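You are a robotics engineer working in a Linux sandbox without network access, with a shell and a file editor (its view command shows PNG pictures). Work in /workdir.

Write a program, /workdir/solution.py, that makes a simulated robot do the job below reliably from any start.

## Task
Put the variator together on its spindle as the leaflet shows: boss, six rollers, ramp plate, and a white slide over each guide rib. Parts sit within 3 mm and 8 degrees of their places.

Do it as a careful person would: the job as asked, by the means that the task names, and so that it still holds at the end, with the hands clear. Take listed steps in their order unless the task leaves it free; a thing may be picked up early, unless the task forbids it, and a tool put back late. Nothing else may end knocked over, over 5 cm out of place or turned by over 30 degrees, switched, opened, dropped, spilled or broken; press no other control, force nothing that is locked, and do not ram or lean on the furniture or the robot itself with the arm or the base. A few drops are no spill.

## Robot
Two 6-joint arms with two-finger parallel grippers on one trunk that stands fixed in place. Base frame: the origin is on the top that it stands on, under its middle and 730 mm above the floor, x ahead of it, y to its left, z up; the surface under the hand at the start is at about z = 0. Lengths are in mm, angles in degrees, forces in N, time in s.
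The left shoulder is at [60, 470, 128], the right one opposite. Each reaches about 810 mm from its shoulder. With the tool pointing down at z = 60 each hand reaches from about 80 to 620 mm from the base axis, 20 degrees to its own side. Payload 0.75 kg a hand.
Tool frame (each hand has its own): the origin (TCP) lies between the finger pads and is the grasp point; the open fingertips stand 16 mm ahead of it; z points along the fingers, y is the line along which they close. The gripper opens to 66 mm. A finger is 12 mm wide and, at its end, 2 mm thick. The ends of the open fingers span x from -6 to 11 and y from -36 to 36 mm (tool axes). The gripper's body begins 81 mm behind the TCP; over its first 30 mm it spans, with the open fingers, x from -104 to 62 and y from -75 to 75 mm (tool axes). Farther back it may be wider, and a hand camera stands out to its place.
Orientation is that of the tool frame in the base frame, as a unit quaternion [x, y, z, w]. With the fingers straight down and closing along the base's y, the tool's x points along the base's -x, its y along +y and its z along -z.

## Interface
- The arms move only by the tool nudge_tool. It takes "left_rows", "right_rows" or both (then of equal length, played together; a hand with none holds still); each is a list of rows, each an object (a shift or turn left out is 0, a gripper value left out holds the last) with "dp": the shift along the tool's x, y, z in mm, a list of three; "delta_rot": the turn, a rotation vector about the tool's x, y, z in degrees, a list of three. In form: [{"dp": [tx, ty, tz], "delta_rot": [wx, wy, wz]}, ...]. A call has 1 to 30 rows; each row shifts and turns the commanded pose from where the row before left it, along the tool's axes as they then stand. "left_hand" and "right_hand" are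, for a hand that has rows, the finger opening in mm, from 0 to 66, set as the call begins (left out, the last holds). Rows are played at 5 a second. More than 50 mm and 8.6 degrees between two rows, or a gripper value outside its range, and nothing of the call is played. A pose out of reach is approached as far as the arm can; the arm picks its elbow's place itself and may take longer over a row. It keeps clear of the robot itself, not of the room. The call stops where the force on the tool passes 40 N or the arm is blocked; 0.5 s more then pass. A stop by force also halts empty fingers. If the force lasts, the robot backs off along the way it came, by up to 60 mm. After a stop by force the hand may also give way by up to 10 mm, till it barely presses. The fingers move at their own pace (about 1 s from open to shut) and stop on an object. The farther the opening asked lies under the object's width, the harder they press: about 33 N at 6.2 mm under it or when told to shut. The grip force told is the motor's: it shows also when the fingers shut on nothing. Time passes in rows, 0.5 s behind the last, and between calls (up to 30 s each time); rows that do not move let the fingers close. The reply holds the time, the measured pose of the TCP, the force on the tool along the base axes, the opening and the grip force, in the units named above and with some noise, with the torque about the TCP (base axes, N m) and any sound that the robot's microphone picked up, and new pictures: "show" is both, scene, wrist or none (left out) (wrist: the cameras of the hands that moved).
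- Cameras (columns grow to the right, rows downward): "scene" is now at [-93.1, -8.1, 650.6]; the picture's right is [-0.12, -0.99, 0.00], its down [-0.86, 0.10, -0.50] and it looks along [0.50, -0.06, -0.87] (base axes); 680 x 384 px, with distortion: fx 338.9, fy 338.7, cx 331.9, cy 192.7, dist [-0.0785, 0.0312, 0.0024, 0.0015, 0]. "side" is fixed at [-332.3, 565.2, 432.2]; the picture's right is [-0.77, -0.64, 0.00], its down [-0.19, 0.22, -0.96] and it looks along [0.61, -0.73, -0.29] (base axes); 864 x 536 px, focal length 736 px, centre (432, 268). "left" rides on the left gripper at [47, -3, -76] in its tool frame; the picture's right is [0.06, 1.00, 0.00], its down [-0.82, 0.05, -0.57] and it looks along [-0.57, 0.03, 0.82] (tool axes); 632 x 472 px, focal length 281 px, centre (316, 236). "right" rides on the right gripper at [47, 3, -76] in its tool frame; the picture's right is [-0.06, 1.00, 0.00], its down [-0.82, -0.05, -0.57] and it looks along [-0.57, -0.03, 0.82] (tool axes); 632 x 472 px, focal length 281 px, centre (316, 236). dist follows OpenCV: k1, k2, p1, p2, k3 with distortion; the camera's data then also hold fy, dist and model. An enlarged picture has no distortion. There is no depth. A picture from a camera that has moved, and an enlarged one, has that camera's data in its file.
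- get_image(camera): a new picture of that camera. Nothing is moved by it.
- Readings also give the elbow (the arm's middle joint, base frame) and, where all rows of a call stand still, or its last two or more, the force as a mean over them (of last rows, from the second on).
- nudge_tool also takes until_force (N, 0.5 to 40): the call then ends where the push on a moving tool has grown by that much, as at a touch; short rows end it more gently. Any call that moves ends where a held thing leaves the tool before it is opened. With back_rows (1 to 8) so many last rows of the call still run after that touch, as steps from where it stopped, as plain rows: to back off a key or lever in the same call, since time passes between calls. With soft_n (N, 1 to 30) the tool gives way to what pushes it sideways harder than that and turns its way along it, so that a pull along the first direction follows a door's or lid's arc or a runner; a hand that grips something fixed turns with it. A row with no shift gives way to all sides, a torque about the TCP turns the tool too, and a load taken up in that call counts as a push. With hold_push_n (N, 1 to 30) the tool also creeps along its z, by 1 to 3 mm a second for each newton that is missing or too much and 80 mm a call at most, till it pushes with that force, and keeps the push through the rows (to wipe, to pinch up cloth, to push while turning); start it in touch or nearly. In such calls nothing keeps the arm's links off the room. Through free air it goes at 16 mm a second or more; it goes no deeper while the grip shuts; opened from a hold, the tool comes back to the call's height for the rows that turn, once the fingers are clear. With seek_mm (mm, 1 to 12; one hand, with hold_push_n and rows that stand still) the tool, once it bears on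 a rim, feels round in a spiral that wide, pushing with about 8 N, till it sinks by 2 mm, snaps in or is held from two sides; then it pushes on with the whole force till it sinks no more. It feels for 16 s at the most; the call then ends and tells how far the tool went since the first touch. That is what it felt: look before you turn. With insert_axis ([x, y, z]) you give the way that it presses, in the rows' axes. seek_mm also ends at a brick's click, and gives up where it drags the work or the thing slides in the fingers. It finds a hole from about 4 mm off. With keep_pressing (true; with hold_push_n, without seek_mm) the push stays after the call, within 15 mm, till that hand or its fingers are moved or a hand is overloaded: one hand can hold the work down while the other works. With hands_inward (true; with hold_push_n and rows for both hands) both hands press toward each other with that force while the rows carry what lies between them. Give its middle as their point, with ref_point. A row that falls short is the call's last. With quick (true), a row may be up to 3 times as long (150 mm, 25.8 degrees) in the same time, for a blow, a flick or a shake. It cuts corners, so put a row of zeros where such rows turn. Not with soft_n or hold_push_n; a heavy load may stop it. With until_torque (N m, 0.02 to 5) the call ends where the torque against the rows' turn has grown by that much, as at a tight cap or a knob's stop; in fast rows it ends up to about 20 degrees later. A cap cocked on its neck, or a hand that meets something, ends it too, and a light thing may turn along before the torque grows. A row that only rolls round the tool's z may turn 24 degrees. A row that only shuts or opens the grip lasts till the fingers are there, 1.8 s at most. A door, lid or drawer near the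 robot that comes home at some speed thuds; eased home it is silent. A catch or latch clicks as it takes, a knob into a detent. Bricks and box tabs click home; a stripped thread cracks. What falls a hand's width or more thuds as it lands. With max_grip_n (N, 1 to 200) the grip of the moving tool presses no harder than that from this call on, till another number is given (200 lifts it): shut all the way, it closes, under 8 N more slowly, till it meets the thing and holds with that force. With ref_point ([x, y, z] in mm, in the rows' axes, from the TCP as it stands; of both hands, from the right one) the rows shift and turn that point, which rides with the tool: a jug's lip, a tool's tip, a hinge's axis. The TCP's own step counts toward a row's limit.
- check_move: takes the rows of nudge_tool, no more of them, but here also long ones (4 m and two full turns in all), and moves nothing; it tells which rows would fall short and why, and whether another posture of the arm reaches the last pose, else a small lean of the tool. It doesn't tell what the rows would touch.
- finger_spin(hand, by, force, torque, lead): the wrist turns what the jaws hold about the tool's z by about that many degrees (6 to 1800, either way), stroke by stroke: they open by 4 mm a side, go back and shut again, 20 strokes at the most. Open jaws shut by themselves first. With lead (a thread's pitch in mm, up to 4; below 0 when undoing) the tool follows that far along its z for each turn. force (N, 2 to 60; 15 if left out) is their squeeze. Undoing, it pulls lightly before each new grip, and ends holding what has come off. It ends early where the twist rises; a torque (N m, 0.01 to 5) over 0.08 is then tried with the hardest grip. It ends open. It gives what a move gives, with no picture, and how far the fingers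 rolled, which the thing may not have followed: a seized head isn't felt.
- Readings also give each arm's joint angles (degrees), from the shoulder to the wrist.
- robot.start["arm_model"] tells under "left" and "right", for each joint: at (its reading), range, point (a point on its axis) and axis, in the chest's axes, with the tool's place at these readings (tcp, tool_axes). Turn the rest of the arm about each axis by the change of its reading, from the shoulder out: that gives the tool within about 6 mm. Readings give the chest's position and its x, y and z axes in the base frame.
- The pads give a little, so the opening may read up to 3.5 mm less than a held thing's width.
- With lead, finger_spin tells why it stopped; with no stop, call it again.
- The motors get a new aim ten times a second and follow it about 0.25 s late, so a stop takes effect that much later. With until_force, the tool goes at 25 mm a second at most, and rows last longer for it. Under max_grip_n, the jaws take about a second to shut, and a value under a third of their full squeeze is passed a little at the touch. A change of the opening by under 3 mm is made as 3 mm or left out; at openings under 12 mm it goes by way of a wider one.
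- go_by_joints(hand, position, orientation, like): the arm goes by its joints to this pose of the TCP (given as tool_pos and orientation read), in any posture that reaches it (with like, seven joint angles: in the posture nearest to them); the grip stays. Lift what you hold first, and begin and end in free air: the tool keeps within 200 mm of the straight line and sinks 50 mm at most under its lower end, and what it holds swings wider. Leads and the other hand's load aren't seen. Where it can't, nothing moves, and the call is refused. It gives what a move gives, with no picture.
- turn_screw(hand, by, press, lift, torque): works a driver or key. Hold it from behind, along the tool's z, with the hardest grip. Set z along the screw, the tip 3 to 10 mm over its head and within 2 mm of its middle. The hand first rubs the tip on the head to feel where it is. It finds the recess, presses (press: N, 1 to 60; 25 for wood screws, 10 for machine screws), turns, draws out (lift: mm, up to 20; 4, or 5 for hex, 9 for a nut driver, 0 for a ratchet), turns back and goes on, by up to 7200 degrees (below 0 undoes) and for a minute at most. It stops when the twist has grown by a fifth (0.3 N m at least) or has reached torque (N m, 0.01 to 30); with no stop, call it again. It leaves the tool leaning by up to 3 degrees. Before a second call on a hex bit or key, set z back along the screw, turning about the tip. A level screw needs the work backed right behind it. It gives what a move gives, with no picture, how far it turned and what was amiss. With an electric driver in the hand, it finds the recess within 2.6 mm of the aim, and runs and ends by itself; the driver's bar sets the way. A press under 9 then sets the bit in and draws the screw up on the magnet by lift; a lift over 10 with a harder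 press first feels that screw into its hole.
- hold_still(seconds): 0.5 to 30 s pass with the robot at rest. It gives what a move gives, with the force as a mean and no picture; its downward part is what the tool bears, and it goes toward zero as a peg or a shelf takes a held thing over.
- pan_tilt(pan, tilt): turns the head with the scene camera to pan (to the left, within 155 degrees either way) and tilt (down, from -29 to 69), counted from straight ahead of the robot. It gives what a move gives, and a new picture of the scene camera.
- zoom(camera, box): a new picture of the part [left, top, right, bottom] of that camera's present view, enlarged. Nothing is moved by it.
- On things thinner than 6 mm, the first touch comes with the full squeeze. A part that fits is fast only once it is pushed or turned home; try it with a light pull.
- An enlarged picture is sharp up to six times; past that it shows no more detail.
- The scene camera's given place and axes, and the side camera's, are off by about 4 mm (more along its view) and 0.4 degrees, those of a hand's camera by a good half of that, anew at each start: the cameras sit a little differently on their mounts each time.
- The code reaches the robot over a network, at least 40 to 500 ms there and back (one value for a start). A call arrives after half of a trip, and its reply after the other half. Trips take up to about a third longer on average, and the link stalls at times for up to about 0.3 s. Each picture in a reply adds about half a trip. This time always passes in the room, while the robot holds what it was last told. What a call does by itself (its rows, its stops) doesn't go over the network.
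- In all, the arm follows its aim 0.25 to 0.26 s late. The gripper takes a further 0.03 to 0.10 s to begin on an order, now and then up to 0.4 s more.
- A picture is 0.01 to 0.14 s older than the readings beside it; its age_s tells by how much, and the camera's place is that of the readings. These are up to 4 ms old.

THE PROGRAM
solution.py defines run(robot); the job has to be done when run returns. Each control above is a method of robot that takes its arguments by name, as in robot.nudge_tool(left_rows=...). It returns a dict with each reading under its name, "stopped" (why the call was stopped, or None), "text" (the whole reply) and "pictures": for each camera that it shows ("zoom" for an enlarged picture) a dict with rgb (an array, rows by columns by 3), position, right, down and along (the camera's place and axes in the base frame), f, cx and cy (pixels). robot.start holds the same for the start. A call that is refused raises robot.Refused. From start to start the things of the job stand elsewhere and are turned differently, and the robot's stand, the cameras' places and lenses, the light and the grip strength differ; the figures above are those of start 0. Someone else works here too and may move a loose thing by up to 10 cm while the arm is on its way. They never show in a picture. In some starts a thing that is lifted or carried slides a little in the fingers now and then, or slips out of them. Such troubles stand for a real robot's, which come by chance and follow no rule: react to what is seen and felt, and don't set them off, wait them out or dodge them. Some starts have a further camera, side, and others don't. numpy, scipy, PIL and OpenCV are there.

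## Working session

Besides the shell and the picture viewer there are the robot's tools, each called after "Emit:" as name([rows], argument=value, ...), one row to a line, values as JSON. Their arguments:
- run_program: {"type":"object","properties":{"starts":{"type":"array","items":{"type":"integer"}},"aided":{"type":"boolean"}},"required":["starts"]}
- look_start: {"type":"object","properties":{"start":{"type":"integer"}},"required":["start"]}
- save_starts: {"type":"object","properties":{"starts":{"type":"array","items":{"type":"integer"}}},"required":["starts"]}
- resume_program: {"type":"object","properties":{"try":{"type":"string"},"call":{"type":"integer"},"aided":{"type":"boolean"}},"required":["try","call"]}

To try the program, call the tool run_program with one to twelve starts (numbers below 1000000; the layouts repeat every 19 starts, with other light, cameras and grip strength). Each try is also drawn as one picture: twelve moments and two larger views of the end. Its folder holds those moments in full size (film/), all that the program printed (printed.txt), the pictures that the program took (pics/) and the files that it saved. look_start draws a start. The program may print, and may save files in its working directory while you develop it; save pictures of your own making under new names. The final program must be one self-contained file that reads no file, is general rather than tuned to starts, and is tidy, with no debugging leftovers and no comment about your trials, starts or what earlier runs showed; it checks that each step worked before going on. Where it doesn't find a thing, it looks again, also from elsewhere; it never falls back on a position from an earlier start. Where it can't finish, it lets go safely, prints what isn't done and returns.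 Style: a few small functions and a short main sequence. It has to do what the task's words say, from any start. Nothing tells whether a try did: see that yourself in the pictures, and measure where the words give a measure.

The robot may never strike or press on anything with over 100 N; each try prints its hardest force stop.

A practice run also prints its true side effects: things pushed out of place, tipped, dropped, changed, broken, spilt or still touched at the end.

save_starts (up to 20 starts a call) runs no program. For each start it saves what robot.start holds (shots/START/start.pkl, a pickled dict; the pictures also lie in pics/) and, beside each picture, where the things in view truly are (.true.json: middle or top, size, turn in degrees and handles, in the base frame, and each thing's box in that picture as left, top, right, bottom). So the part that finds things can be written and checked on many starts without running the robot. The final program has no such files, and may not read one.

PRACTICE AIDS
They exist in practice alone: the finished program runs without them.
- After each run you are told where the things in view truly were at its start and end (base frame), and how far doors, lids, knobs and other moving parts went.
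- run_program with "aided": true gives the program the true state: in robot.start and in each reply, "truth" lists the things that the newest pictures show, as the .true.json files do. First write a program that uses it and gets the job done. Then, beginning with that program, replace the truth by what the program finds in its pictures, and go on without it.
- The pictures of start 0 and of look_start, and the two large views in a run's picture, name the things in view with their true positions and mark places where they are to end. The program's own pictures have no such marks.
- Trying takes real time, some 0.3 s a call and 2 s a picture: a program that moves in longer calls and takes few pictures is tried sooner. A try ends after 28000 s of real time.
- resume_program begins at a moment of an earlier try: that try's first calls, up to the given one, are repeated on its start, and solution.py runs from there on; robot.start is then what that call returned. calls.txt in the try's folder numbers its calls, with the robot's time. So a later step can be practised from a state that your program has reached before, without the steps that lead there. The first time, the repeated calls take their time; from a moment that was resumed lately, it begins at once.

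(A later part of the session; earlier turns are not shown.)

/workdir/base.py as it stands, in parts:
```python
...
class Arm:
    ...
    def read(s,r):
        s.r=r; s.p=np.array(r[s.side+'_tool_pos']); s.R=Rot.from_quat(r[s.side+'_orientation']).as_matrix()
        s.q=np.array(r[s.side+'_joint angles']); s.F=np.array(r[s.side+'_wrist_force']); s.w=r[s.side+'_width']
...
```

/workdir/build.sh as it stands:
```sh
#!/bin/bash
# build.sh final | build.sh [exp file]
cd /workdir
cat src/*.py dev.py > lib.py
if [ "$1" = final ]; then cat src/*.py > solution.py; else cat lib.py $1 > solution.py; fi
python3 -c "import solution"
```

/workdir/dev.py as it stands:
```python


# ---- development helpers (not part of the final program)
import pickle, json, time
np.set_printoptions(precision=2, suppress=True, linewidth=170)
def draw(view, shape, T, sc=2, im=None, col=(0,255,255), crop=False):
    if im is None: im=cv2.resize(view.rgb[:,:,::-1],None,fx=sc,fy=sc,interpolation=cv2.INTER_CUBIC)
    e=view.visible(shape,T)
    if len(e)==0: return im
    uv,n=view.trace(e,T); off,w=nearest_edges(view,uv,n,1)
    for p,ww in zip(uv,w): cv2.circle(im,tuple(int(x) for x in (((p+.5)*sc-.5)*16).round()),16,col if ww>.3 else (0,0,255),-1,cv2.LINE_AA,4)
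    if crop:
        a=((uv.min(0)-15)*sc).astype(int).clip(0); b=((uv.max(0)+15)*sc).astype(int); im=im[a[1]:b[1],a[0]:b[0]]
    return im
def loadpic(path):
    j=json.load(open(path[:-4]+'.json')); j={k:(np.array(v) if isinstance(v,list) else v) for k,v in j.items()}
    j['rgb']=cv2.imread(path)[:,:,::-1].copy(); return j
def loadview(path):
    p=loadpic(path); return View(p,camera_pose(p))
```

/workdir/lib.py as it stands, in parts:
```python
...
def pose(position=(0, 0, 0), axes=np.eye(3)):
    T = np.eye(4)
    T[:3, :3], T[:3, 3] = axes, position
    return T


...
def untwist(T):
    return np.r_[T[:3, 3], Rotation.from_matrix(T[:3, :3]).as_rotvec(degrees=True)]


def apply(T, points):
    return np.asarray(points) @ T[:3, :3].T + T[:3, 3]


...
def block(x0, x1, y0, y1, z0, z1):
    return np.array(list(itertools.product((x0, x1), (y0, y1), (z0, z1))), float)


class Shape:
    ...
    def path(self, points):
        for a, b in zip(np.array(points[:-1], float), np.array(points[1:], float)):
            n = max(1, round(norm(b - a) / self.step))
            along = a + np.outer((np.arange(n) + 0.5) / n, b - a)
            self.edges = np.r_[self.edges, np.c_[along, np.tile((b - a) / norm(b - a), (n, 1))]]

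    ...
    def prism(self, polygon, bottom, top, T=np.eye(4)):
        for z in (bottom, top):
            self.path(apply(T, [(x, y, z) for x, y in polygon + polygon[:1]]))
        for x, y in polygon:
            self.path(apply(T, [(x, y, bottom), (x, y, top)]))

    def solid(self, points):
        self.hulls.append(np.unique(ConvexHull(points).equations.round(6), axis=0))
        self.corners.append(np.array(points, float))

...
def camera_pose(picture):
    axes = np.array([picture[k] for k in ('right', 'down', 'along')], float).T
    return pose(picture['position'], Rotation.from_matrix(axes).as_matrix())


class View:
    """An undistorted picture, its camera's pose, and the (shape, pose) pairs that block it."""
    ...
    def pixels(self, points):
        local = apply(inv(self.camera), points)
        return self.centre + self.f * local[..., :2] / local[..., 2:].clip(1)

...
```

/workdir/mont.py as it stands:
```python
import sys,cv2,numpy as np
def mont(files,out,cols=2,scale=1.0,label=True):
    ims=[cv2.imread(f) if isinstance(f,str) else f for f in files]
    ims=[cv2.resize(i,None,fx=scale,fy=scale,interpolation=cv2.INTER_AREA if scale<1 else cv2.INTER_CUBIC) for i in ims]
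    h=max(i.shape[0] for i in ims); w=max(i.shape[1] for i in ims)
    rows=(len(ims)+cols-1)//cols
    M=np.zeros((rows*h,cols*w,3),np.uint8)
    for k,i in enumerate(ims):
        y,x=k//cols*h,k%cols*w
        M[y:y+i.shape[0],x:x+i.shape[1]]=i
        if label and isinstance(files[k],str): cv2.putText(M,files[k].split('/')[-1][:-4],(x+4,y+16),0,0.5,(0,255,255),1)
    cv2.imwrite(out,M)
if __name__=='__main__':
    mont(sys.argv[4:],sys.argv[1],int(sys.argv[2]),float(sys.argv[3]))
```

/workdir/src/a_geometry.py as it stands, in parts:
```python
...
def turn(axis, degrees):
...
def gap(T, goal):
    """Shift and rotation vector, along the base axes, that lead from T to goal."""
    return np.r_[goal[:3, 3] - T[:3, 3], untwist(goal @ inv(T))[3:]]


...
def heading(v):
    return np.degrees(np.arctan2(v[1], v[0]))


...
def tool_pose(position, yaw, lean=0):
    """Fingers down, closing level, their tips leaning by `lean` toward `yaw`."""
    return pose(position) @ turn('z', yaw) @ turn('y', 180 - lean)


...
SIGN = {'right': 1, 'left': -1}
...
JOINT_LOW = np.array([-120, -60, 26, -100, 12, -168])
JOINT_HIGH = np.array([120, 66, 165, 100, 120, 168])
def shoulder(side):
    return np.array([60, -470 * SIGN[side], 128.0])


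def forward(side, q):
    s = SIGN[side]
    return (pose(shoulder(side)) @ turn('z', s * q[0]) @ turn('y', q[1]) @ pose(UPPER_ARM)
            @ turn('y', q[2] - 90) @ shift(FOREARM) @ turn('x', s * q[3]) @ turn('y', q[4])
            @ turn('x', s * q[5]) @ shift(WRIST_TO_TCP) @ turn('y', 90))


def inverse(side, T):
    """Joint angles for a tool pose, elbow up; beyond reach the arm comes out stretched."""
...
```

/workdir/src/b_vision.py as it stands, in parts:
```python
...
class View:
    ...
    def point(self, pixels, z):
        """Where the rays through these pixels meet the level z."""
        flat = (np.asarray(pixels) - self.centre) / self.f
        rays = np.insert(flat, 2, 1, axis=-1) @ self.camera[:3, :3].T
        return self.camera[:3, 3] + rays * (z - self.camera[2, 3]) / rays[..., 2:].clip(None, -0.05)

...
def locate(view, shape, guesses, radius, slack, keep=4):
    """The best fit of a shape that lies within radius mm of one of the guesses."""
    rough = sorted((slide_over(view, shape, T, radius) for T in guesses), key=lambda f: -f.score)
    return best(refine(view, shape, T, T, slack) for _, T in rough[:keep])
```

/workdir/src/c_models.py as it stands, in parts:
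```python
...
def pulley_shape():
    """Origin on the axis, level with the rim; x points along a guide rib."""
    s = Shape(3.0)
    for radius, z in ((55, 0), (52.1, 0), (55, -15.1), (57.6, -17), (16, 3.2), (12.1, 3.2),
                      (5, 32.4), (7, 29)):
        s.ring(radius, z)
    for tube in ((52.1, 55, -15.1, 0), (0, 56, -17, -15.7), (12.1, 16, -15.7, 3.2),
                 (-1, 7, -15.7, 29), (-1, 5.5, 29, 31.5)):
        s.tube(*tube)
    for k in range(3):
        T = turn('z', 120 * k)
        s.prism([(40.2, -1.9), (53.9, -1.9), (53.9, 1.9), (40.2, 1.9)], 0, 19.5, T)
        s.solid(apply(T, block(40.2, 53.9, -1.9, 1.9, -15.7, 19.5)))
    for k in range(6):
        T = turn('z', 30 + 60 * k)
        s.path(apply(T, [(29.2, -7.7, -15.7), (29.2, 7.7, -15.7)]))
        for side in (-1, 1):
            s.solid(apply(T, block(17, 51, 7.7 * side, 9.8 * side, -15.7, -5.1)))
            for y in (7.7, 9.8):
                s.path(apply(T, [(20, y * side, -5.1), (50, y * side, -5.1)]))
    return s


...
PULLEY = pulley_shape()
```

View /workdir/v/a.png

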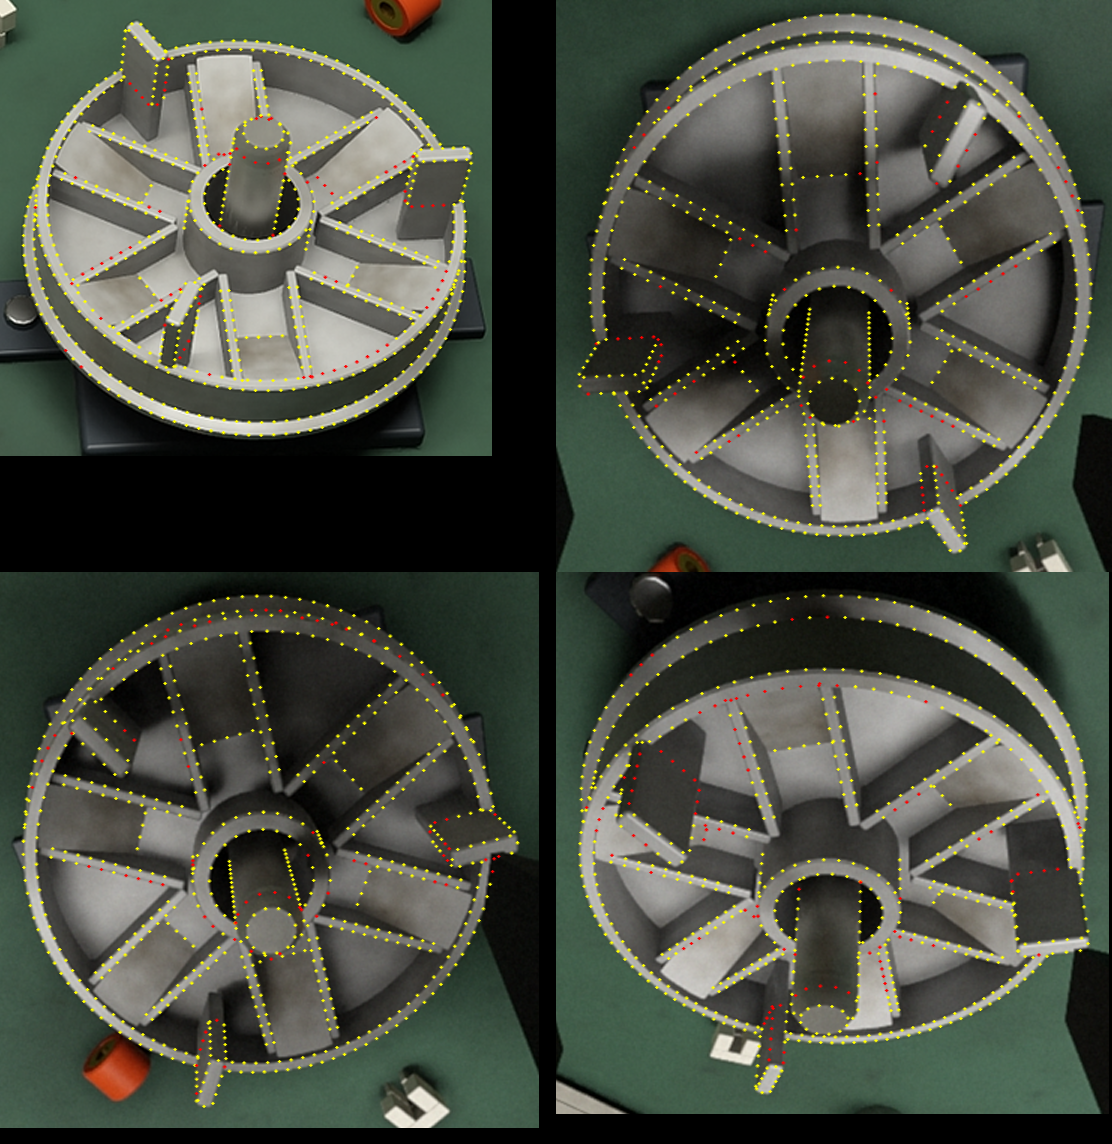

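```bash
cd /workdir && python3 - <<'EOF'
import re
s=open('src/c_models.py').read()
s=s.replace("""        s.prism([(40.2, -1.9), (53.9, -1.9), (53.9, 1.9), (40.2, 1.9)], 0, 19.5, T)
        s.solid(apply(T, block(40.2, 53.9, -1.9, 1.9, -15.7, 19.5)))
""","""        s.prism([(40.2, -1.9), (53.9, -1.9), (53.9, 1.9), (40.2, 1.9)], -15.7, 19.5, T)
        s.solid(apply(T, block(40.2, 53.9, -1.9, 1.9, -15.7, 19.5)))
""")
s=s.replace("""        s.path(apply(T, [(29.2, -7.7, -15.7), (29.2, 7.7, -15.7)]))
""","""        s.path(apply(T, [(29.2, -7.7, -15.7), (29.2, 7.7, -15.7)]))
        s.solid(apply(T, [(x, y, z) for y in (-7.7, 7.7)
                          for x, z in ((29.2, -15.7), (52, -15.7), (52, -3))]))
""")
open('src/c_models.py','w').write(s)
EOF
./build.sh; cat > t1.py <<'EOF'
from lib import *
from mont import mont
for k in (0,1,5,7,10,11,12):
    d=pickle.load(open(f'runs/009_start{k}/over.pkl','rb')); p=d['pic']; v=View(p,camera_pose(p))
    L=np.log(cv2.GaussianBlur(v.rgb.astype(np.float32),(0,0),.6)+8)
    med=np.median(L.reshape(-1,3),0); print(k,np.exp(med)-8)
    F=np.dstack([L[...,0]-L[...,1],L[...,2]-L[...,1],L[...,1]]); F-=np.median(F.reshape(-1,3),0)
    tr=d['truth']; tr=tr['things'] if isinstance(tr,dict) else tr
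    out={}
    for t in tr:
        c=np.array(t['centre'],float); u=v.pixels(c+[0,0,t['size'][2]*.4]); r=max(2,int(t['size'][0]*.25))
        if (u<r).any() or (u>v.size-r).any(): continue
        u=u.round().astype(int); P=F[u[1]-r:u[1]+r+1,u[0]-r:u[0]+r+1].reshape(-1,3)
        P=P[P[:,0]>np.percentile(P[:,0],60)]
        out.setdefault(t['name'],[]).append(np.median(P,0))
    for n,x in out.items():
        if k in (0,11,12): print('   ',n,np.min(x,0),np.max(x,0))
    if k in (0,12):
        cv2.imwrite(f'v/f{k}.png',np.vstack([np.clip(128+F[...,i]*100,0,255) for i in range(3)]).astype(np.uint8))
mont(['v/f0.png','v/f12.png'],'v/a.png',2)
EOF
python3 t1.py
```

```text
0 [70.04 96.54 76.54]
    variator boss [0.26 0.12 0.11] [0.26 0.12 0.11]
    ramp plate [ 0.32 -0.29  0.61] [ 0.32 -0.29  0.61]
    roller weight [ 0.96 -0.58 -0.27] [ 1.11 -0.36 -0.02]
    plate slide [0.25 0.12 0.68] [0.26 0.14 0.74]
    roller holder [ 0.51 -0.3   0.15] [ 0.51 -0.3   0.15]
1 [73.37 97.72 77.08]
5 [67.88 90.42 73.06]
7 [70.75 97.35 81.96]
10 [ 95.44 118.88  99.13]
11 [65.56 86.36 64.11]
    variator boss [ 0.25  0.1  -0.3 ] [ 0.25  0.1  -0.3 ]
    ramp plate [ 0.35 -0.51  0.17] [ 0.35 -0.51  0.17]
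    roller weight [ 0.93 -0.57 -0.08] [ 1.09 -0.35  0.21]
    plate slide [0.24 0.09 0.28] [0.26 0.16 0.92]
    roller holder [ 0.51 -0.32  0.14] [ 0.51 -0.32  0.14]
12 [75.87 98.97 78.17]
    variator boss [ 0.26  0.09 -0.37] [ 0.26  0.09 -0.37]
    ramp plate [ 0.36 -0.48  0.21] [ 0.36 -0.48  0.21]
    roller weight [ 0.94 -0.58 -1.28] [ 1.43 -0.36  0.08]
    plate slide [0.24 0.12 0.79] [0.25 0.15 0.83]
```

View /workdir/v/a.png

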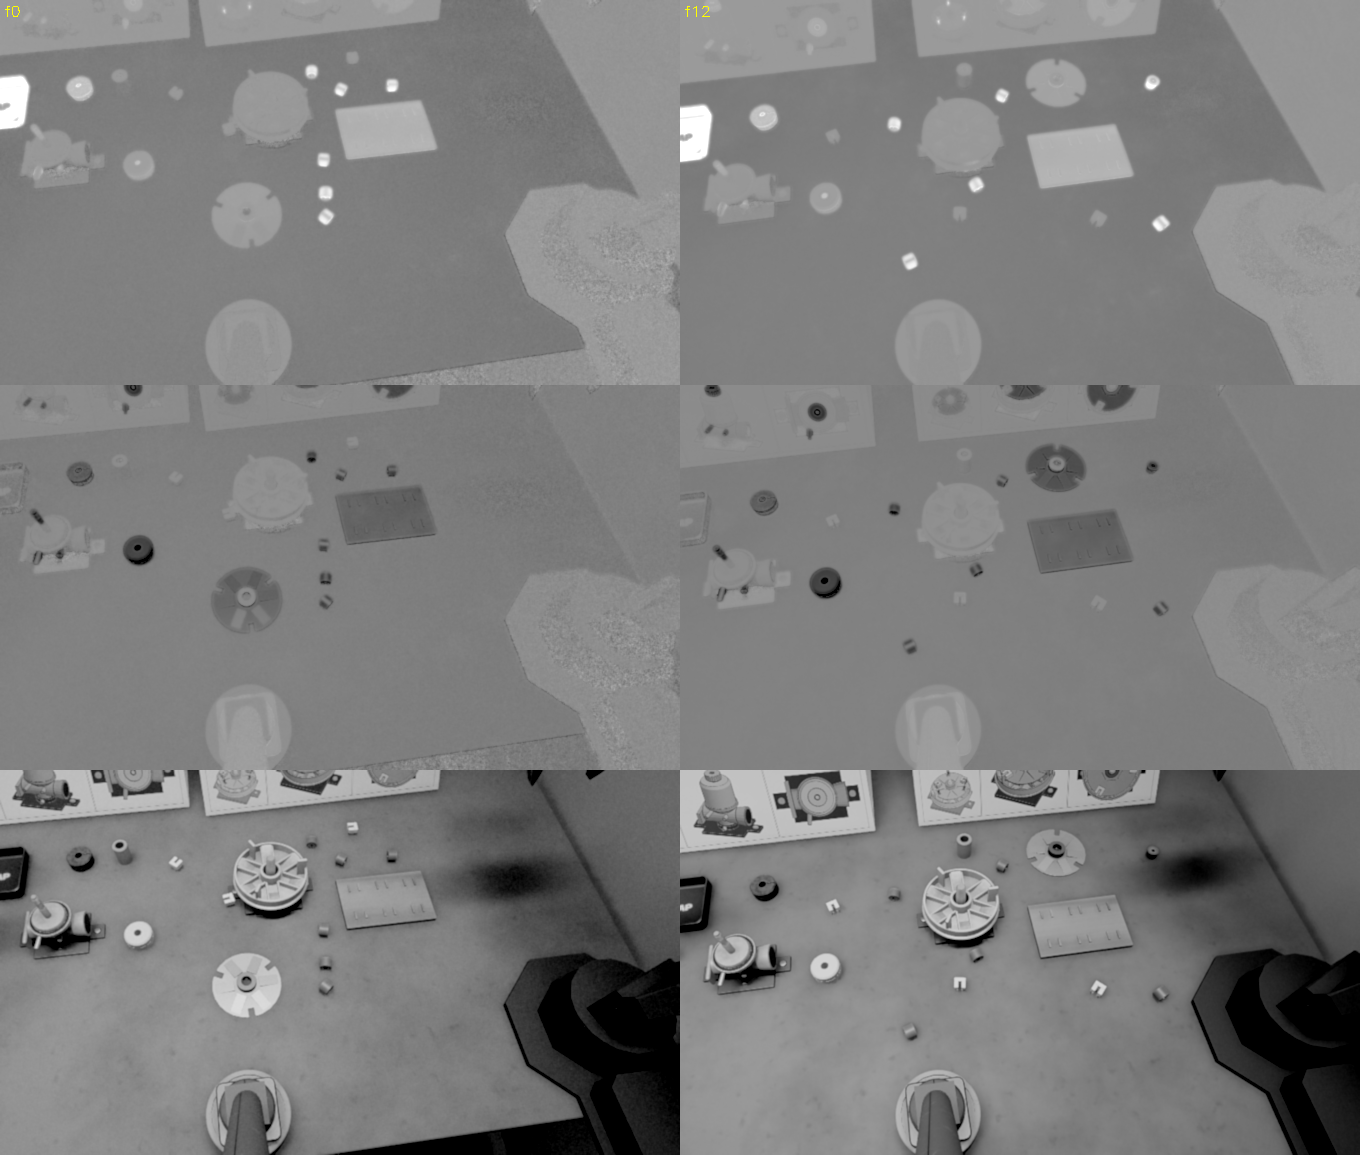

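```bash
cd /workdir && cat > t1.py <<'EOF'
from lib import *
for k in range(19):
    s=pickle.load(open(f'shots/{k}/start.pkl','rb'))
    out=[]
    for side in ('right','left'):
        p=s['pictures'][side]; T=pose(s[side+'_tool_pos'],Rotation.from_quat(s[side+'_orientation']).as_matrix())
        out+=[p['rgb'].shape[:2],p['f'],p['cx'],p['cy'],'dist' in p,untwist(inv(T)@camera_pose(p))]
    if k%3==0: print(k,*out, s['pictures']['scene'].get('dist'), s['chest position'])
print(s.keys()); print({k:v for k,v in s['pictures']['scene'].items() if k!='rgb'}); print(s['right_orientation'], s['right_tool_pos'],s['right_width'])
EOF
python3 t1.py; cat runs/009_start0/calls.txt | cut -c1-200
```

```text
0 (472, 632) 281.2 316.0 236.0 False [ 45.88   3.06 -75.46 -26.94 -28.51  90.29] (472, 632) 281.2 316.0 236.0 False [ 46.94  -2.96 -76.17 -28.15 -26.34  83.55] [-0.08  0.03  0.    0.    0.  ] [0.0, 0.1, 128.0]
3 (472, 632) 281.2 316.0 236.0 False [ 47.25   2.44 -75.56 -26.85 -28.51  90.22] (472, 632) 281.2 316.0 236.0 False [ 47.24  -2.91 -76.18 -28.17 -26.37  83.57] [-0.08  0.03  0.    0.    0.  ] [-0.1, -0.2, 128.1]
6 (472, 632) 281.2 316.0 236.0 False [ 46.05   3.55 -75.05 -26.89 -28.49  90.21] (472, 632) 281.2 316.0 236.0 False [ 46.88  -3.05 -76.06 -28.1  -26.57  83.63] [-0.08  0.03  0.    0.    0.  ] [-0.1, 0.2, 127.9]
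9 (472, 632) 281.2 316.0 236.0 False [ 47.     1.93 -75.35 -26.81 -28.43  90.32] (472, 632) 281.2 316.0 236.0 False [ 47.3   -2.57 -76.17 -28.12 -26.35  83.7 ] [-0.08  0.03  0.    0.    0.  ] [0.0, 0.1, 127.9]
12 (472, 632) 281.2 316.0 236.0 False [ 48.59   3.24 -74.96 -26.84 -28.54  90.2 ] (472, 632) 281.2 316.0 236.0 False [ 47.25  -2.41 -76.27 -28.11 -26.43  83.53] [-0.08  0.03  0.    0.    0.  ] [-0.1, 0.0, 127.8]
15 (472, 632) 281.2 316.0 236.0 False [ 48.38   2.48 -75.24 -26.85 -28.56  90.21] (472, 632) 281.2 316.0 236.0 False [ 47.    -2.72 -76.16 -28.11 -26.31  83.58] [-0.08  0.03  0.    0.    0.  ] [-0.1, -0.0, 128.0]
18 (472, 632) 281.2 316.0 236.0 False [ 47.19   3.43 -75.46 -26.79 -28.63  90.29] (472, 632) 281.2 316.0 236.0 False [ 46.54  -3.01 -76.47 -27.93 -26.43  83.61] [-0.08  0.03  0.    0.    0.  ] [-0.1, 0.1, 128.1]
dict_keys(['stopped', 'text', 'time', 'left_tool_pos', 'left_orientation', 'left_wrist_force', 'left_moment', 'left_width', 'left_gripper_force', 'left_joint angles', 'left_elbow', 'right_tool_pos', 'right_orientation', 'right_wrist_force', 'right_moment', 'right_width', 'right_gripper_force', 'right_joint angles', 'right_elbow', 'chest position', 'chest axes', 'head pan, tilt', 'pictures', 'arm_model'])
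{'position': array([-97.8, -25.4, 650.5]), 'right': array([-0.38, -0.93,  0.  ]), 'down': array([-0.8 ,  0.33, -0.5 ]), 'along': array([ 0.46, -0.19, -0.87]), 'f': 290.0, 'cx': 331.9, 'cy': 192.7, 'fy': 289.8, 'dist': array([-0.08,  0.03,  0.  ,  0.  ,  0.  ]), 'model': 'radial', 'age_s': 0.017}
[-0.003, 1.0, -0.003, -0.006] [347.7, -230.4, 246.0] 65.9
1 2.1 s go_by_joints
2 3.6 s go_by_joints
3 4.7 s pan_tilt
4 4.9 s zoom
```

```bash
cd /workdir && cat > exp.py <<'EOF'
LOG=[]
def tints(view):
    light=np.log(cv2.GaussianBlur(view.rgb.astype(np.float32),(0,0),.6)+8)
    tint=light[...,[0,2]]-light[...,[1]]; mat=tint[...,0]<-.12
    tint-=np.median(tint[mat],0); return tint[...,0],tint[...,1],light[...,1]-np.median(light[...,1][mat])
def zoom_box(full,cam,point,span):
    x,y,d=apply(inv(cam),point); uv=np.array([x,y])/d; k=full.get('dist',[0,0]); r2=uv@uv
    uv=uv*(1+k[0]*r2+k[1]*r2*r2)*full['f']+[full['cx'],full['cy']]; size=np.array(full['rgb'].shape[1::-1])
    half=size/2*np.clip(span*full['f']/d/size[1],1/6,1); uv=uv.clip(half,size-half)
    return [int(round(v)) for v in np.r_[uv-half,uv+half]]
def goto(robot,side,T):
    q=inverse(side,T)
    return robot.go_by_joints(hand=side,position=T[:3,3].tolist(),orientation=Rotation.from_matrix(T[:3,:3]).as_quat().tolist(),like=np.insert(q,2,0).tolist())
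def rd(r,side): return pose(r[side+'_tool_pos'],Rotation.from_quat(r[side+'_orientation']).as_matrix())
def ok(side,T):
    q=inverse(side,T); return (q>JOINT_LOW).all() and (q<JOINT_HIGH).all() and norm(gap(forward(side,q),T))<.5
def run(robot):
    for side in ('left','right'): goto(robot,side,tool_pose([280,-390*SIGN[side],270],0))
    full=robot.pan_tilt(pan=-8,tilt=60)['pictures']['scene']; cam=camera_pose(full)
    p=robot.zoom(camera='scene',box=zoom_box(full,cam,[280,-120,0],540))['pictures']['zoom']; v=View(p,camera_pose(p)); over=p
    red,blue,light=tints(v); m=((red>.12)&(blue>0)&(light>0)).astype(np.float32)
    g=v.point(np.dstack(np.meshgrid(np.arange(v.size[0]),np.arange(v.size[1]))),40); m*=(g[...,0]<470)&(g[...,0]>150)
    b=cv2.GaussianBlur(m,(0,0),15); c=g[np.unravel_index(b.argmax(),b.shape)]
    p=robot.zoom(camera='scene',box=zoom_box(full,cam,c,190))['pictures']['zoom']; v=View(p,camera_pose(p))
    f=locate(v,PULLEY,[pose([c[0],c[1],44.5])@turn('z',a) for a in range(0,120,6)],35,(20,20,3,.5,.5,10)); print(f.score,untwist(f.pose))
    P=f.pose; W=v.point(v.pixels(P[:3,3]),44.5); LOG.append(dict(side='scene',pic=p,over=over,P=P,W=W))
    for side in ('right','left'):
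        base=heading(W-shoulder(side))
        if side=='right': plan=[(base+a,l,d) for a,l,d in ((0,0,150),(0,25,150),(45,0,130),(90,0,150),(90,20,130),(140,0,130),(150,-15,150),(-45,15,130),(-90,0,150),(-90,-20,130),(-140,0,130),(-150,20,140),(0,-15,200),(0,40,200))]
        else: plan=[(base+a,l,d) for a,l,d in ((0,25,200),(0,45,180),(30,35,200),(-30,35,200),(0,35,300),(50,30,260),(-50,30,260))]
        for yaw,lean,d in plan:
            T=tool_pose([0,0,0],yaw,lean); ray=T[:3,:3]@[-np.sin(np.radians(12)),0,np.cos(np.radians(12))]
            T[:3,3]=W-ray*(d+30)-T[:3,:3]@[47,0,-76]
            if not ok(side,T): print('skip',side,yaw-base,lean,d,inverse(side,T)); continue
            try: r=goto(robot,side,T)
            except robot.Refused as e: print(e); continue
            r=robot.hold_still(seconds=.5)
            cam=rd(r,side)@inv(rd(robot.start,side))@camera_pose(robot.start['pictures'][side])
            r=robot.zoom(camera=side,box=zoom_box(robot.start['pictures'][side],cam,W,175))
            LOG.append(dict(side=side,pic=r['pictures']['zoom'],read=rd(r,side),width=r[side+'_width'],cmd=T))
        goto(robot,side,tool_pose([200,-250*SIGN[side],200],0))
        for w in (66,40,20,0):
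            r=robot.nudge_tool(**{side+'_rows':[{'dp':[0,0,0]}]*4,side+'_hand':w})
            r=robot.zoom(camera=side,box=[158,118,474,354])
            LOG.append(dict(side=side,finger=w,pic=r['pictures']['zoom'],read=rd(r,side),width=r[side+'_width']))
        goto(robot,side,tool_pose([280,-390*SIGN[side],270],0))
    pickle.dump(LOG,open('log.pkl','wb'))
EOF
./build.sh exp.py
```

```text
(no output)
```

Emit:
run_program(starts=[20,22,24,26,31])

```text
start 20: the program crashed; ended at 10 s after 8 calls; force stops 0; side effects: none; picture: runs/010_start20/film.png
truly, at the start (base frame, mm): variator boss middle [444.0, 33.0, 19.0], turned 123.0 degrees; ramp plate middle [429.0, -413.0, 7.0], turned -131.0 degrees; roller weight middle [321.0, -430.0, 9.0], turned 3.0 degrees; roller weight middle [205.0, -337.0, 17.0], turned 92.0 degrees; roller weight middle [259.0, -221.0, 17.0], turned 106.0 degrees; roller weight middle [398.0, -297.0, 7.0], turned -143.0 degrees; roller weight middle [437.0, -181.0, 9.0], turned -141.0 degrees; roller weight middle [272.0, -59.0, 9.0], turned -64.0 degrees; plate slide middle [181.0, -70.0, 8.0], turned -23.0 degrees; plate slide middle [231.0, -150.0, 8.0], turned 34.0 degrees; plate slide middle [438.0, -59.0, 8.0], turned -151.0 degrees; float bowl middle [282.0, 380.0, 22.0], turned -90.0 degrees; rocker carrier middle [395.0, 482.0, 21.0], turned -90.0 degrees; lapped cylinder head middle [340.0, 666.0, 76.0], turned -90.0 degrees; bowl nut middle [327.0, 315.0, 7.0], turned -90.0 degrees; jet baffle middle [267.0, 310.0, 5.0], turned -90.0 degrees
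truly, at the end (base frame, mm): variator boss middle [444.0, 33.0, 19.0], turned 123.0 degrees; ramp plate middle [429.0, -413.0, 7.0], turned -131.0 degrees; roller weight middle [321.0, -430.0, 9.0], turned 3.0 degrees; roller weight middle [205.0, -337.0, 17.0], turned 92.0 degrees; roller weight middle [259.0, -221.0, 17.0], turned 106.0 degrees; roller weight middle [398.0, -297.0, 7.0], turned -143.0 degrees; roller weight middle [437.0, -181.0, 9.0], turned -141.0 degrees; roller weight middle [272.0, -59.0, 9.0], turned -64.0 degrees; plate slide middle [181.0, -70.0, 8.0], turned -23.0 degrees; plate slide middle [231.0, -150.0, 8.0], turned 34.0 degrees; plate slide middle [438.0, -59.0, 8.0], turned -151.0 degrees; float bowl middle [282.0, 380.0, 22.0], turned -90.0 degrees; roller holder middle [245.0, -285.0, 5.0], turned -91.0 degrees; new float middle [272.0, 85.0, 11.0], turned -90.0 degrees; bowl nut middle [327.0, 315.0, 7.0], turned -90.0 degrees; jet baffle middle [267.0, 310.0, 5.0], turned -90.0 degrees
0.7714922774995698 [ 340.9  -117.9    45.67    0.04   -0.32   30.03]
Traceback (most recent call last):
  File "solution.py", line 455, in run
    LOG.append(dict(side=side,pic=r['pictures']['zoom'],read=rd(r,side),width=r[side+'_width'],cmd=T))
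                                                             ~~^^^^^^^^
  File "solution.py", line 429, in rd
    def rd(r,side): return pose(r[side+'_tool_pos'],Rotation.from_quat(r[side+'_orientation']).as_matrix())
                                ~^^^^^^^^^^^^^^^^^^
KeyError: 'right_tool_pos'

start 22: the program crashed; ended at 9 s after 8 calls; force stops 0; side effects: none; picture: runs/010_start22/film.png
truly, at the start (base frame, mm): variator boss middle [115.0, -166.0, 19.0], turned 86.0 degrees; ramp plate middle [404.0, -287.0, 7.0], turned -84.0 degrees; roller weight middle [460.0, -125.0, 9.0], turned 24.0 degrees; roller weight middle [421.0, -111.0, 9.0], turned -12.0 degrees; roller weight middle [319.0, 43.0, 9.0], turned -28.0 degrees; roller weight middle [254.0, -18.0, 9.0], turned 1.0 degrees; roller weight middle [188.0, -164.0, 9.0], turned 73.0 degrees; roller weight middle [425.0, -30.0, 9.0], turned -103.0 degrees; plate slide middle [371.0, -180.0, 8.0], turned -67.0 degrees; plate slide middle [478.0, -193.0, 8.0], turned -162.0 degrees; plate slide middle [376.0, 61.0, 8.0], turned 25.0 degrees; new float middle [272.0, 135.0, 11.0], turned -90.0 degrees; cracked float middle [427.0, 230.0, 11.0], turned -90.0 degrees; roller holder middle [292.0, -245.0, 5.0], turned -90.0 degrees; leaflet middle [614.0, -213.0, 133.0], turned -94.0 degrees; leaflet middle [621.0, 260.0, 133.0], turned -90.0 degrees
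truly, at the end (base frame, mm): variator boss middle [115.0, -166.0, 19.0], turned 86.0 degrees; ramp plate middle [404.0, -287.0, 7.0], turned -84.0 degrees; roller weight middle [460.0, -125.0, 9.0], turned 24.0 degrees; roller weight middle [421.0, -111.0, 9.0], turned -12.0 degrees; roller weight middle [319.0, 43.0, 9.0], turned -28.0 degrees; roller weight middle [254.0, -18.0, 9.0], turned 1.0 degrees; roller weight middle [188.0, -164.0, 9.0], turned 73.0 degrees; roller weight middle [425.0, -30.0, 9.0], turned -103.0 degrees; plate slide middle [371.0, -180.0, 8.0], turned -67.0 degrees; plate slide middle [478.0, -193.0, 8.0], turned -162.0 degrees; plate slide middle [376.0, 61.0, 8.0], turned 25.0 degrees; roller holder middle [292.0, -245.0, 5.0], turned -90.0 degrees; float bowl middle [282.0, 430.0, 22.0], turned -90.0 degrees; new float middle [272.0, 135.0, 11.0], turned -90.0 degrees; bowl nut middle [327.0, 365.0, 7.0], turned -90.0 degrees; jet baffle middle [267.0, 360.0, 5.0], turned -90.0 degrees
0.7460058704755975 [337.4  -65.97  50.48   0.11  -0.31  30.08]
Traceback (most recent call last):
  File "solution.py", line 455, in run
    LOG.append(dict(side=side,pic=r['pictures']['zoom'],read=rd(r,side),width=r[side+'_width'],cmd=T))
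                                                             ~~^^^^^^^^
  File "solution.py", line 429, in rd
    def rd(r,side): return pose(r[side+'_tool_pos'],Rotation.from_quat(r[side+'_orientation']).as_matrix())
                                ~^^^^^^^^^^^^^^^^^^
KeyError: 'right_tool_pos'

start 24: the program crashed; ended at 11 s after 8 calls; force stops 0; side effects: none; picture: runs/010_start24/film.png
truly, at the start (base frame, mm): variator boss middle [243.0, 24.0, 19.0], turned 25.0 degrees; ramp plate middle [373.0, -273.0, 7.0], turned -10.0 degrees; roller weight middle [170.0, -125.0, 9.0], turned 168.0 degrees; roller weight middle [175.0, -338.0, 9.0], turned -138.0 degrees; roller weight middle [259.0, -290.0, 17.0], turned 96.0 degrees; roller weight middle [319.0, -337.0, 9.0], turned 150.0 degrees; roller weight middle [200.0, -82.0, 9.0], turned 41.0 degrees; roller weight middle [376.0, -90.0, 9.0], turned -37.0 degrees; plate slide middle [165.0, -186.0, 8.0], turned -137.0 degrees; plate slide middle [293.0, 89.0, 8.0], turned 99.0 degrees; plate slide middle [359.0, -155.0, 8.0], turned 18.0 degrees; rocker carrier middle [345.0, 532.0, 21.0], turned -90.0 degrees; scrap tray middle [362.0, 370.0, 12.0], turned -90.0 degrees; float bowl middle [232.0, 430.0, 22.0], turned -90.0 degrees; bowl nut middle [277.0, 365.0, 7.0], turned -90.0 degrees; leaflet middle [571.0, 260.0, 133.0], turned -90.0 degrees
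truly, at the end (base frame, mm): variator boss middle [243.0, 24.0, 19.0], turned 25.0 degrees; ramp plate middle [373.0, -273.0, 7.0], turned -10.0 degrees; roller weight middle [170.0, -125.0, 9.0], turned 168.0 degrees; roller weight middle [175.0, -338.0, 9.0], turned -138.0 degrees; roller weight middle [259.0, -290.0, 17.0], turned 96.0 degrees; roller weight middle [319.0, -337.0, 9.0], turned 150.0 degrees; roller weight middle [200.0, -82.0, 9.0], turned 41.0 degrees; roller weight middle [376.0, -90.0, 9.0], turned -37.0 degrees; plate slide middle [165.0, -186.0, 8.0], turned -137.0 degrees; plate slide middle [293.0, 89.0, 8.0], turned 99.0 degrees; plate slide middle [359.0, -155.0, 8.0], turned 18.0 degrees; roller holder middle [242.0, -245.0, 5.0], turned -90.0 degrees; new float middle [222.0, 135.0, 11.0], turned -90.0 degrees; float bowl middle [232.0, 430.0, 22.0], turned -90.0 degrees; bowl nut middle [277.0, 365.0, 7.0], turned -90.0 degrees; jet baffle middle [217.0, 360.0, 5.0], turned -90.0 degrees
0.7726036903901149 [286.46 -64.61  44.08   0.22   0.08  30.36]
Traceback (most recent call last):
  File "solution.py", line 455, in run
    LOG.append(dict(side=side,pic=r['pictures']['zoom'],read=rd(r,side),width=r[side+'_width'],cmd=T))
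                                                             ~~^^^^^^^^
  File "solution.py", line 429, in rd
    def rd(r,side): return pose(r[side+'_tool_pos'],Rotation.from_quat(r[side+'_orientation']).as_matrix())
                                ~^^^^^^^^^^^^^^^^^^
KeyError: 'right_tool_pos'

start 26: the program crashed; ended at 8 s after 8 calls; force stops 0; side effects: none; picture: runs/010_start26/film.png
truly, at the start (base frame, mm): variator boss middle [236.0, 80.0, 19.0], turned -171.0 degrees; ramp plate middle [381.0, -54.0, 7.0], turned 92.0 degrees; roller weight middle [340.0, -378.0, 9.0], turned -13.0 degrees; roller weight middle [380.0, -173.0, 7.0], turned 144.0 degrees; roller weight middle [131.0, -79.0, 9.0], turned 131.0 degrees; roller weight middle [428.0, -184.0, 9.0], turned 23.0 degrees; roller weight middle [363.0, -191.0, 7.0], turned -94.0 degrees; roller weight middle [29.0, -230.0, 9.0], turned 166.0 degrees; plate slide middle [83.0, -174.0, 8.0], turned 131.0 degrees; plate slide middle [165.0, -214.0, 8.0], turned 47.0 degrees; plate slide middle [170.0, -79.0, 8.0], turned -22.0 degrees; rocker carrier middle [345.0, 532.0, 21.0], turned -90.0 degrees; scrap tray middle [362.0, 370.0, 12.0], turned -90.0 degrees; roller holder middle [242.0, -245.0, 5.0], turned -90.0 degrees; float bowl middle [232.0, 430.0, 22.0], turned -90.0 degrees; bowl nut middle [277.0, 365.0, 7.0], turned -90.0 degrees
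truly, at the end (base frame, mm): variator boss middle [236.0, 80.0, 19.0], turned -171.0 degrees; ramp plate middle [381.0, -54.0, 7.0], turned 92.0 degrees; roller weight middle [340.0, -378.0, 9.0], turned -13.0 degrees; roller weight middle [380.0, -173.0, 7.0], turned 144.0 degrees; roller weight middle [131.0, -79.0, 9.0], turned 131.0 degrees; roller weight middle [428.0, -184.0, 9.0], turned 23.0 degrees; roller weight middle [363.0, -191.0, 7.0], turned -94.0 degrees; roller weight middle [29.0, -230.0, 9.0], turned 166.0 degrees; plate slide middle [83.0, -174.0, 8.0], turned 131.0 degrees; plate slide middle [165.0, -214.0, 8.0], turned 47.0 degrees; plate slide middle [170.0, -79.0, 8.0], turned -22.0 degrees; roller holder middle [242.0, -245.0, 5.0], turned -90.0 degrees; new float middle [222.0, 135.0, 11.0], turned -90.0 degrees; float bowl middle [232.0, 430.0, 22.0], turned -90.0 degrees; bowl nut middle [277.0, 365.0, 7.0], turned -90.0 degrees; jet baffle middle [217.0, 360.0, 5.0], turned -90.0 degrees
0.7869749632159849 [281.14 -73.94  47.76   0.07   0.17  30.07]
Traceback (most recent call last):
  File "solution.py", line 455, in run
    LOG.append(dict(side=side,pic=r['pictures']['zoom'],read=rd(r,side),width=r[side+'_width'],cmd=T))
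                                                             ~~^^^^^^^^
  File "solution.py", line 429, in rd
    def rd(r,side): return pose(r[side+'_tool_pos'],Rotation.from_quat(r[side+'_orientation']).as_matrix())
                                ~^^^^^^^^^^^^^^^^^^
KeyError: 'right_tool_pos'

start 31: the program crashed; ended at 10 s after 8 calls; force stops 0; side effects: none; picture: runs/010_start31/film.png
truly, at the start (base frame, mm): variator boss middle [407.0, -94.0, 19.0], turned -109.0 degrees; ramp plate middle [386.0, -246.0, 7.0], turned 103.0 degrees; roller weight middle [336.0, 28.0, 9.0], turned 78.0 degrees; roller weight middle [358.0, -401.0, 7.0], turned -167.0 degrees; roller weight middle [213.0, -82.0, 9.0], turned -73.0 degrees; roller weight middle [366.0, -150.0, 9.0], turned 139.0 degrees; roller weight middle [113.0, 25.0, 9.0], turned -162.0 degrees; roller weight middle [117.0, -327.0, 9.0], turned -67.0 degrees; plate slide middle [327.0, 123.0, 8.0], turned -161.0 degrees; plate slide middle [136.0, -242.0, 8.0], turned 136.0 degrees; plate slide middle [172.0, -52.0, 8.0], turned 171.0 degrees; new float middle [222.0, 135.0, 11.0], turned -90.0 degrees; cracked float middle [377.0, 230.0, 11.0], turned -90.0 degrees; roller holder middle [242.0, -245.0, 5.0], turned -90.0 degrees; leaflet middle [567.0, -237.0, 133.0], turned -91.0 degrees; leaflet middle [571.0, 260.0, 133.0], turned -90.0 degrees
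truly, at the end (base frame, mm): variator boss middle [407.0, -94.0, 19.0], turned -109.0 degrees; ramp plate middle [386.0, -246.0, 7.0], turned 103.0 degrees; roller weight middle [336.0, 28.0, 9.0], turned 78.0 degrees; roller weight middle [358.0, -401.0, 7.0], turned -167.0 degrees; roller weight middle [213.0, -82.0, 9.0], turned -73.0 degrees; roller weight middle [366.0, -150.0, 9.0], turned 139.0 degrees; roller weight middle [113.0, 25.0, 9.0], turned -162.0 degrees; roller weight middle [117.0, -327.0, 9.0], turned -67.0 degrees; plate slide middle [327.0, 123.0, 8.0], turned -161.0 degrees; plate slide middle [136.0, -242.0, 8.0], turned 136.0 degrees; plate slide middle [172.0, -52.0, 8.0], turned 171.0 degrees; roller holder middle [242.0, -245.0, 5.0], turned -90.0 degrees; new float middle [222.0, 135.0, 11.0], turned -90.0 degrees; float bowl middle [232.0, 430.0, 22.0], turned -90.0 degrees; bowl nut middle [277.0, 365.0, 7.0], turned -90.0 degrees; jet baffle middle [217.0, 360.0, 5.0], turned -90.0 degrees
0.7263719144943058 [289.85 -71.18  47.17  -0.03  -0.27  29.89]
Traceback (most recent call last):
  File "solution.py", line 455, in run
    LOG.append(dict(side=side,pic=r['pictures']['zoom'],read=rd(r,side),width=r[side+'_width'],cmd=T))
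                                                             ~~^^^^^^^^
  File "solution.py", line 429, in rd
    def rd(r,side): return pose(r[side+'_tool_pos'],Rotation.from_quat(r[side+'_orientation']).as_matrix())
                                ~^^^^^^^^^^^^^^^^^^
KeyError: 'right_tool_pos'
```

```bash
cd /workdir && sed -i "s/r=robot.zoom(camera=side,box=zoom_box(robot.start\['pictures'\]\[side\],cam,W,175))/z=robot.zoom(camera=side,box=zoom_box(robot.start['pictures'][side],cam,W,175))/; s/r=robot.zoom(camera=side,box=\[158/z=robot.zoom(camera=side,box=[158/; s/pic=r\['pictures'\]\['zoom'\]/pic=z['pictures']['zoom']/" exp.py && ./build.sh exp.py
```

```text
(no output)
```

Emit:
run_program(starts=[20])

```text
start 20: the program ran to its end; ended at 112 s after 85 calls; force stops 0; side effects: none; picture: runs/011_start20/film.png
truly, at the start (base frame, mm): variator boss middle [444.0, 33.0, 19.0], turned 123.0 degrees; ramp plate middle [429.0, -413.0, 7.0], turned -131.0 degrees; roller weight middle [321.0, -430.0, 9.0], turned 3.0 degrees; roller weight middle [205.0, -337.0, 17.0], turned 92.0 degrees; roller weight middle [259.0, -221.0, 17.0], turned 106.0 degrees; roller weight middle [398.0, -297.0, 7.0], turned -143.0 degrees; roller weight middle [437.0, -181.0, 9.0], turned -141.0 degrees; roller weight middle [272.0, -59.0, 9.0], turned -64.0 degrees; plate slide middle [181.0, -70.0, 8.0], turned -23.0 degrees; plate slide middle [231.0, -150.0, 8.0], turned 34.0 degrees; plate slide middle [438.0, -59.0, 8.0], turned -151.0 degrees; float bowl middle [282.0, 380.0, 22.0], turned -90.0 degrees; rocker carrier middle [395.0, 482.0, 21.0], turned -90.0 degrees; lapped cylinder head middle [340.0, 666.0, 76.0], turned -90.0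 degrees; bowl nut middle [327.0, 315.0, 7.0], turned -90.0 degrees; jet baffle middle [267.0, 310.0, 5.0], turned -90.0 degrees
truly, at the end (base frame, mm): variator boss middle [444.0, 33.0, 19.0], turned 123.0 degrees; ramp plate middle [429.0, -413.0, 7.0], turned -131.0 degrees; roller weight middle [321.0, -430.0, 9.0], turned 3.0 degrees; roller weight middle [205.0, -337.0, 17.0], turned 92.0 degrees; roller weight middle [259.0, -221.0, 17.0], turned 106.0 degrees; roller weight middle [398.0, -297.0, 7.0], turned -143.0 degrees; roller weight middle [437.0, -181.0, 9.0], turned -141.0 degrees; roller weight middle [272.0, -59.0, 9.0], turned -64.0 degrees; plate slide middle [181.0, -70.0, 8.0], turned -23.0 degrees; plate slide middle [231.0, -150.0, 8.0], turned 34.0 degrees; plate slide middle [438.0, -59.0, 8.0], turned -151.0 degrees; float bowl middle [282.0, 380.0, 22.0], turned -90.0 degrees; bowl nut middle [327.0, 315.0, 7.0], turned -90.0 degrees; jet baffle middle [267.0, 310.0, 5.0], turned -90.0 degrees; rocker carrier middle [395.0, 482.0, 21.0], turned -90.0 degrees; roller holder middle [245.0, -285.0, 5.0], turned -91.0 degrees
0.7707773420865963 [ 340.88 -117.86   45.65    0.06   -0.31   30.05]
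skip right 0.0 -15 200 [ 51.32  43.67  31.27  -0.   120.06  -0.  ]
```

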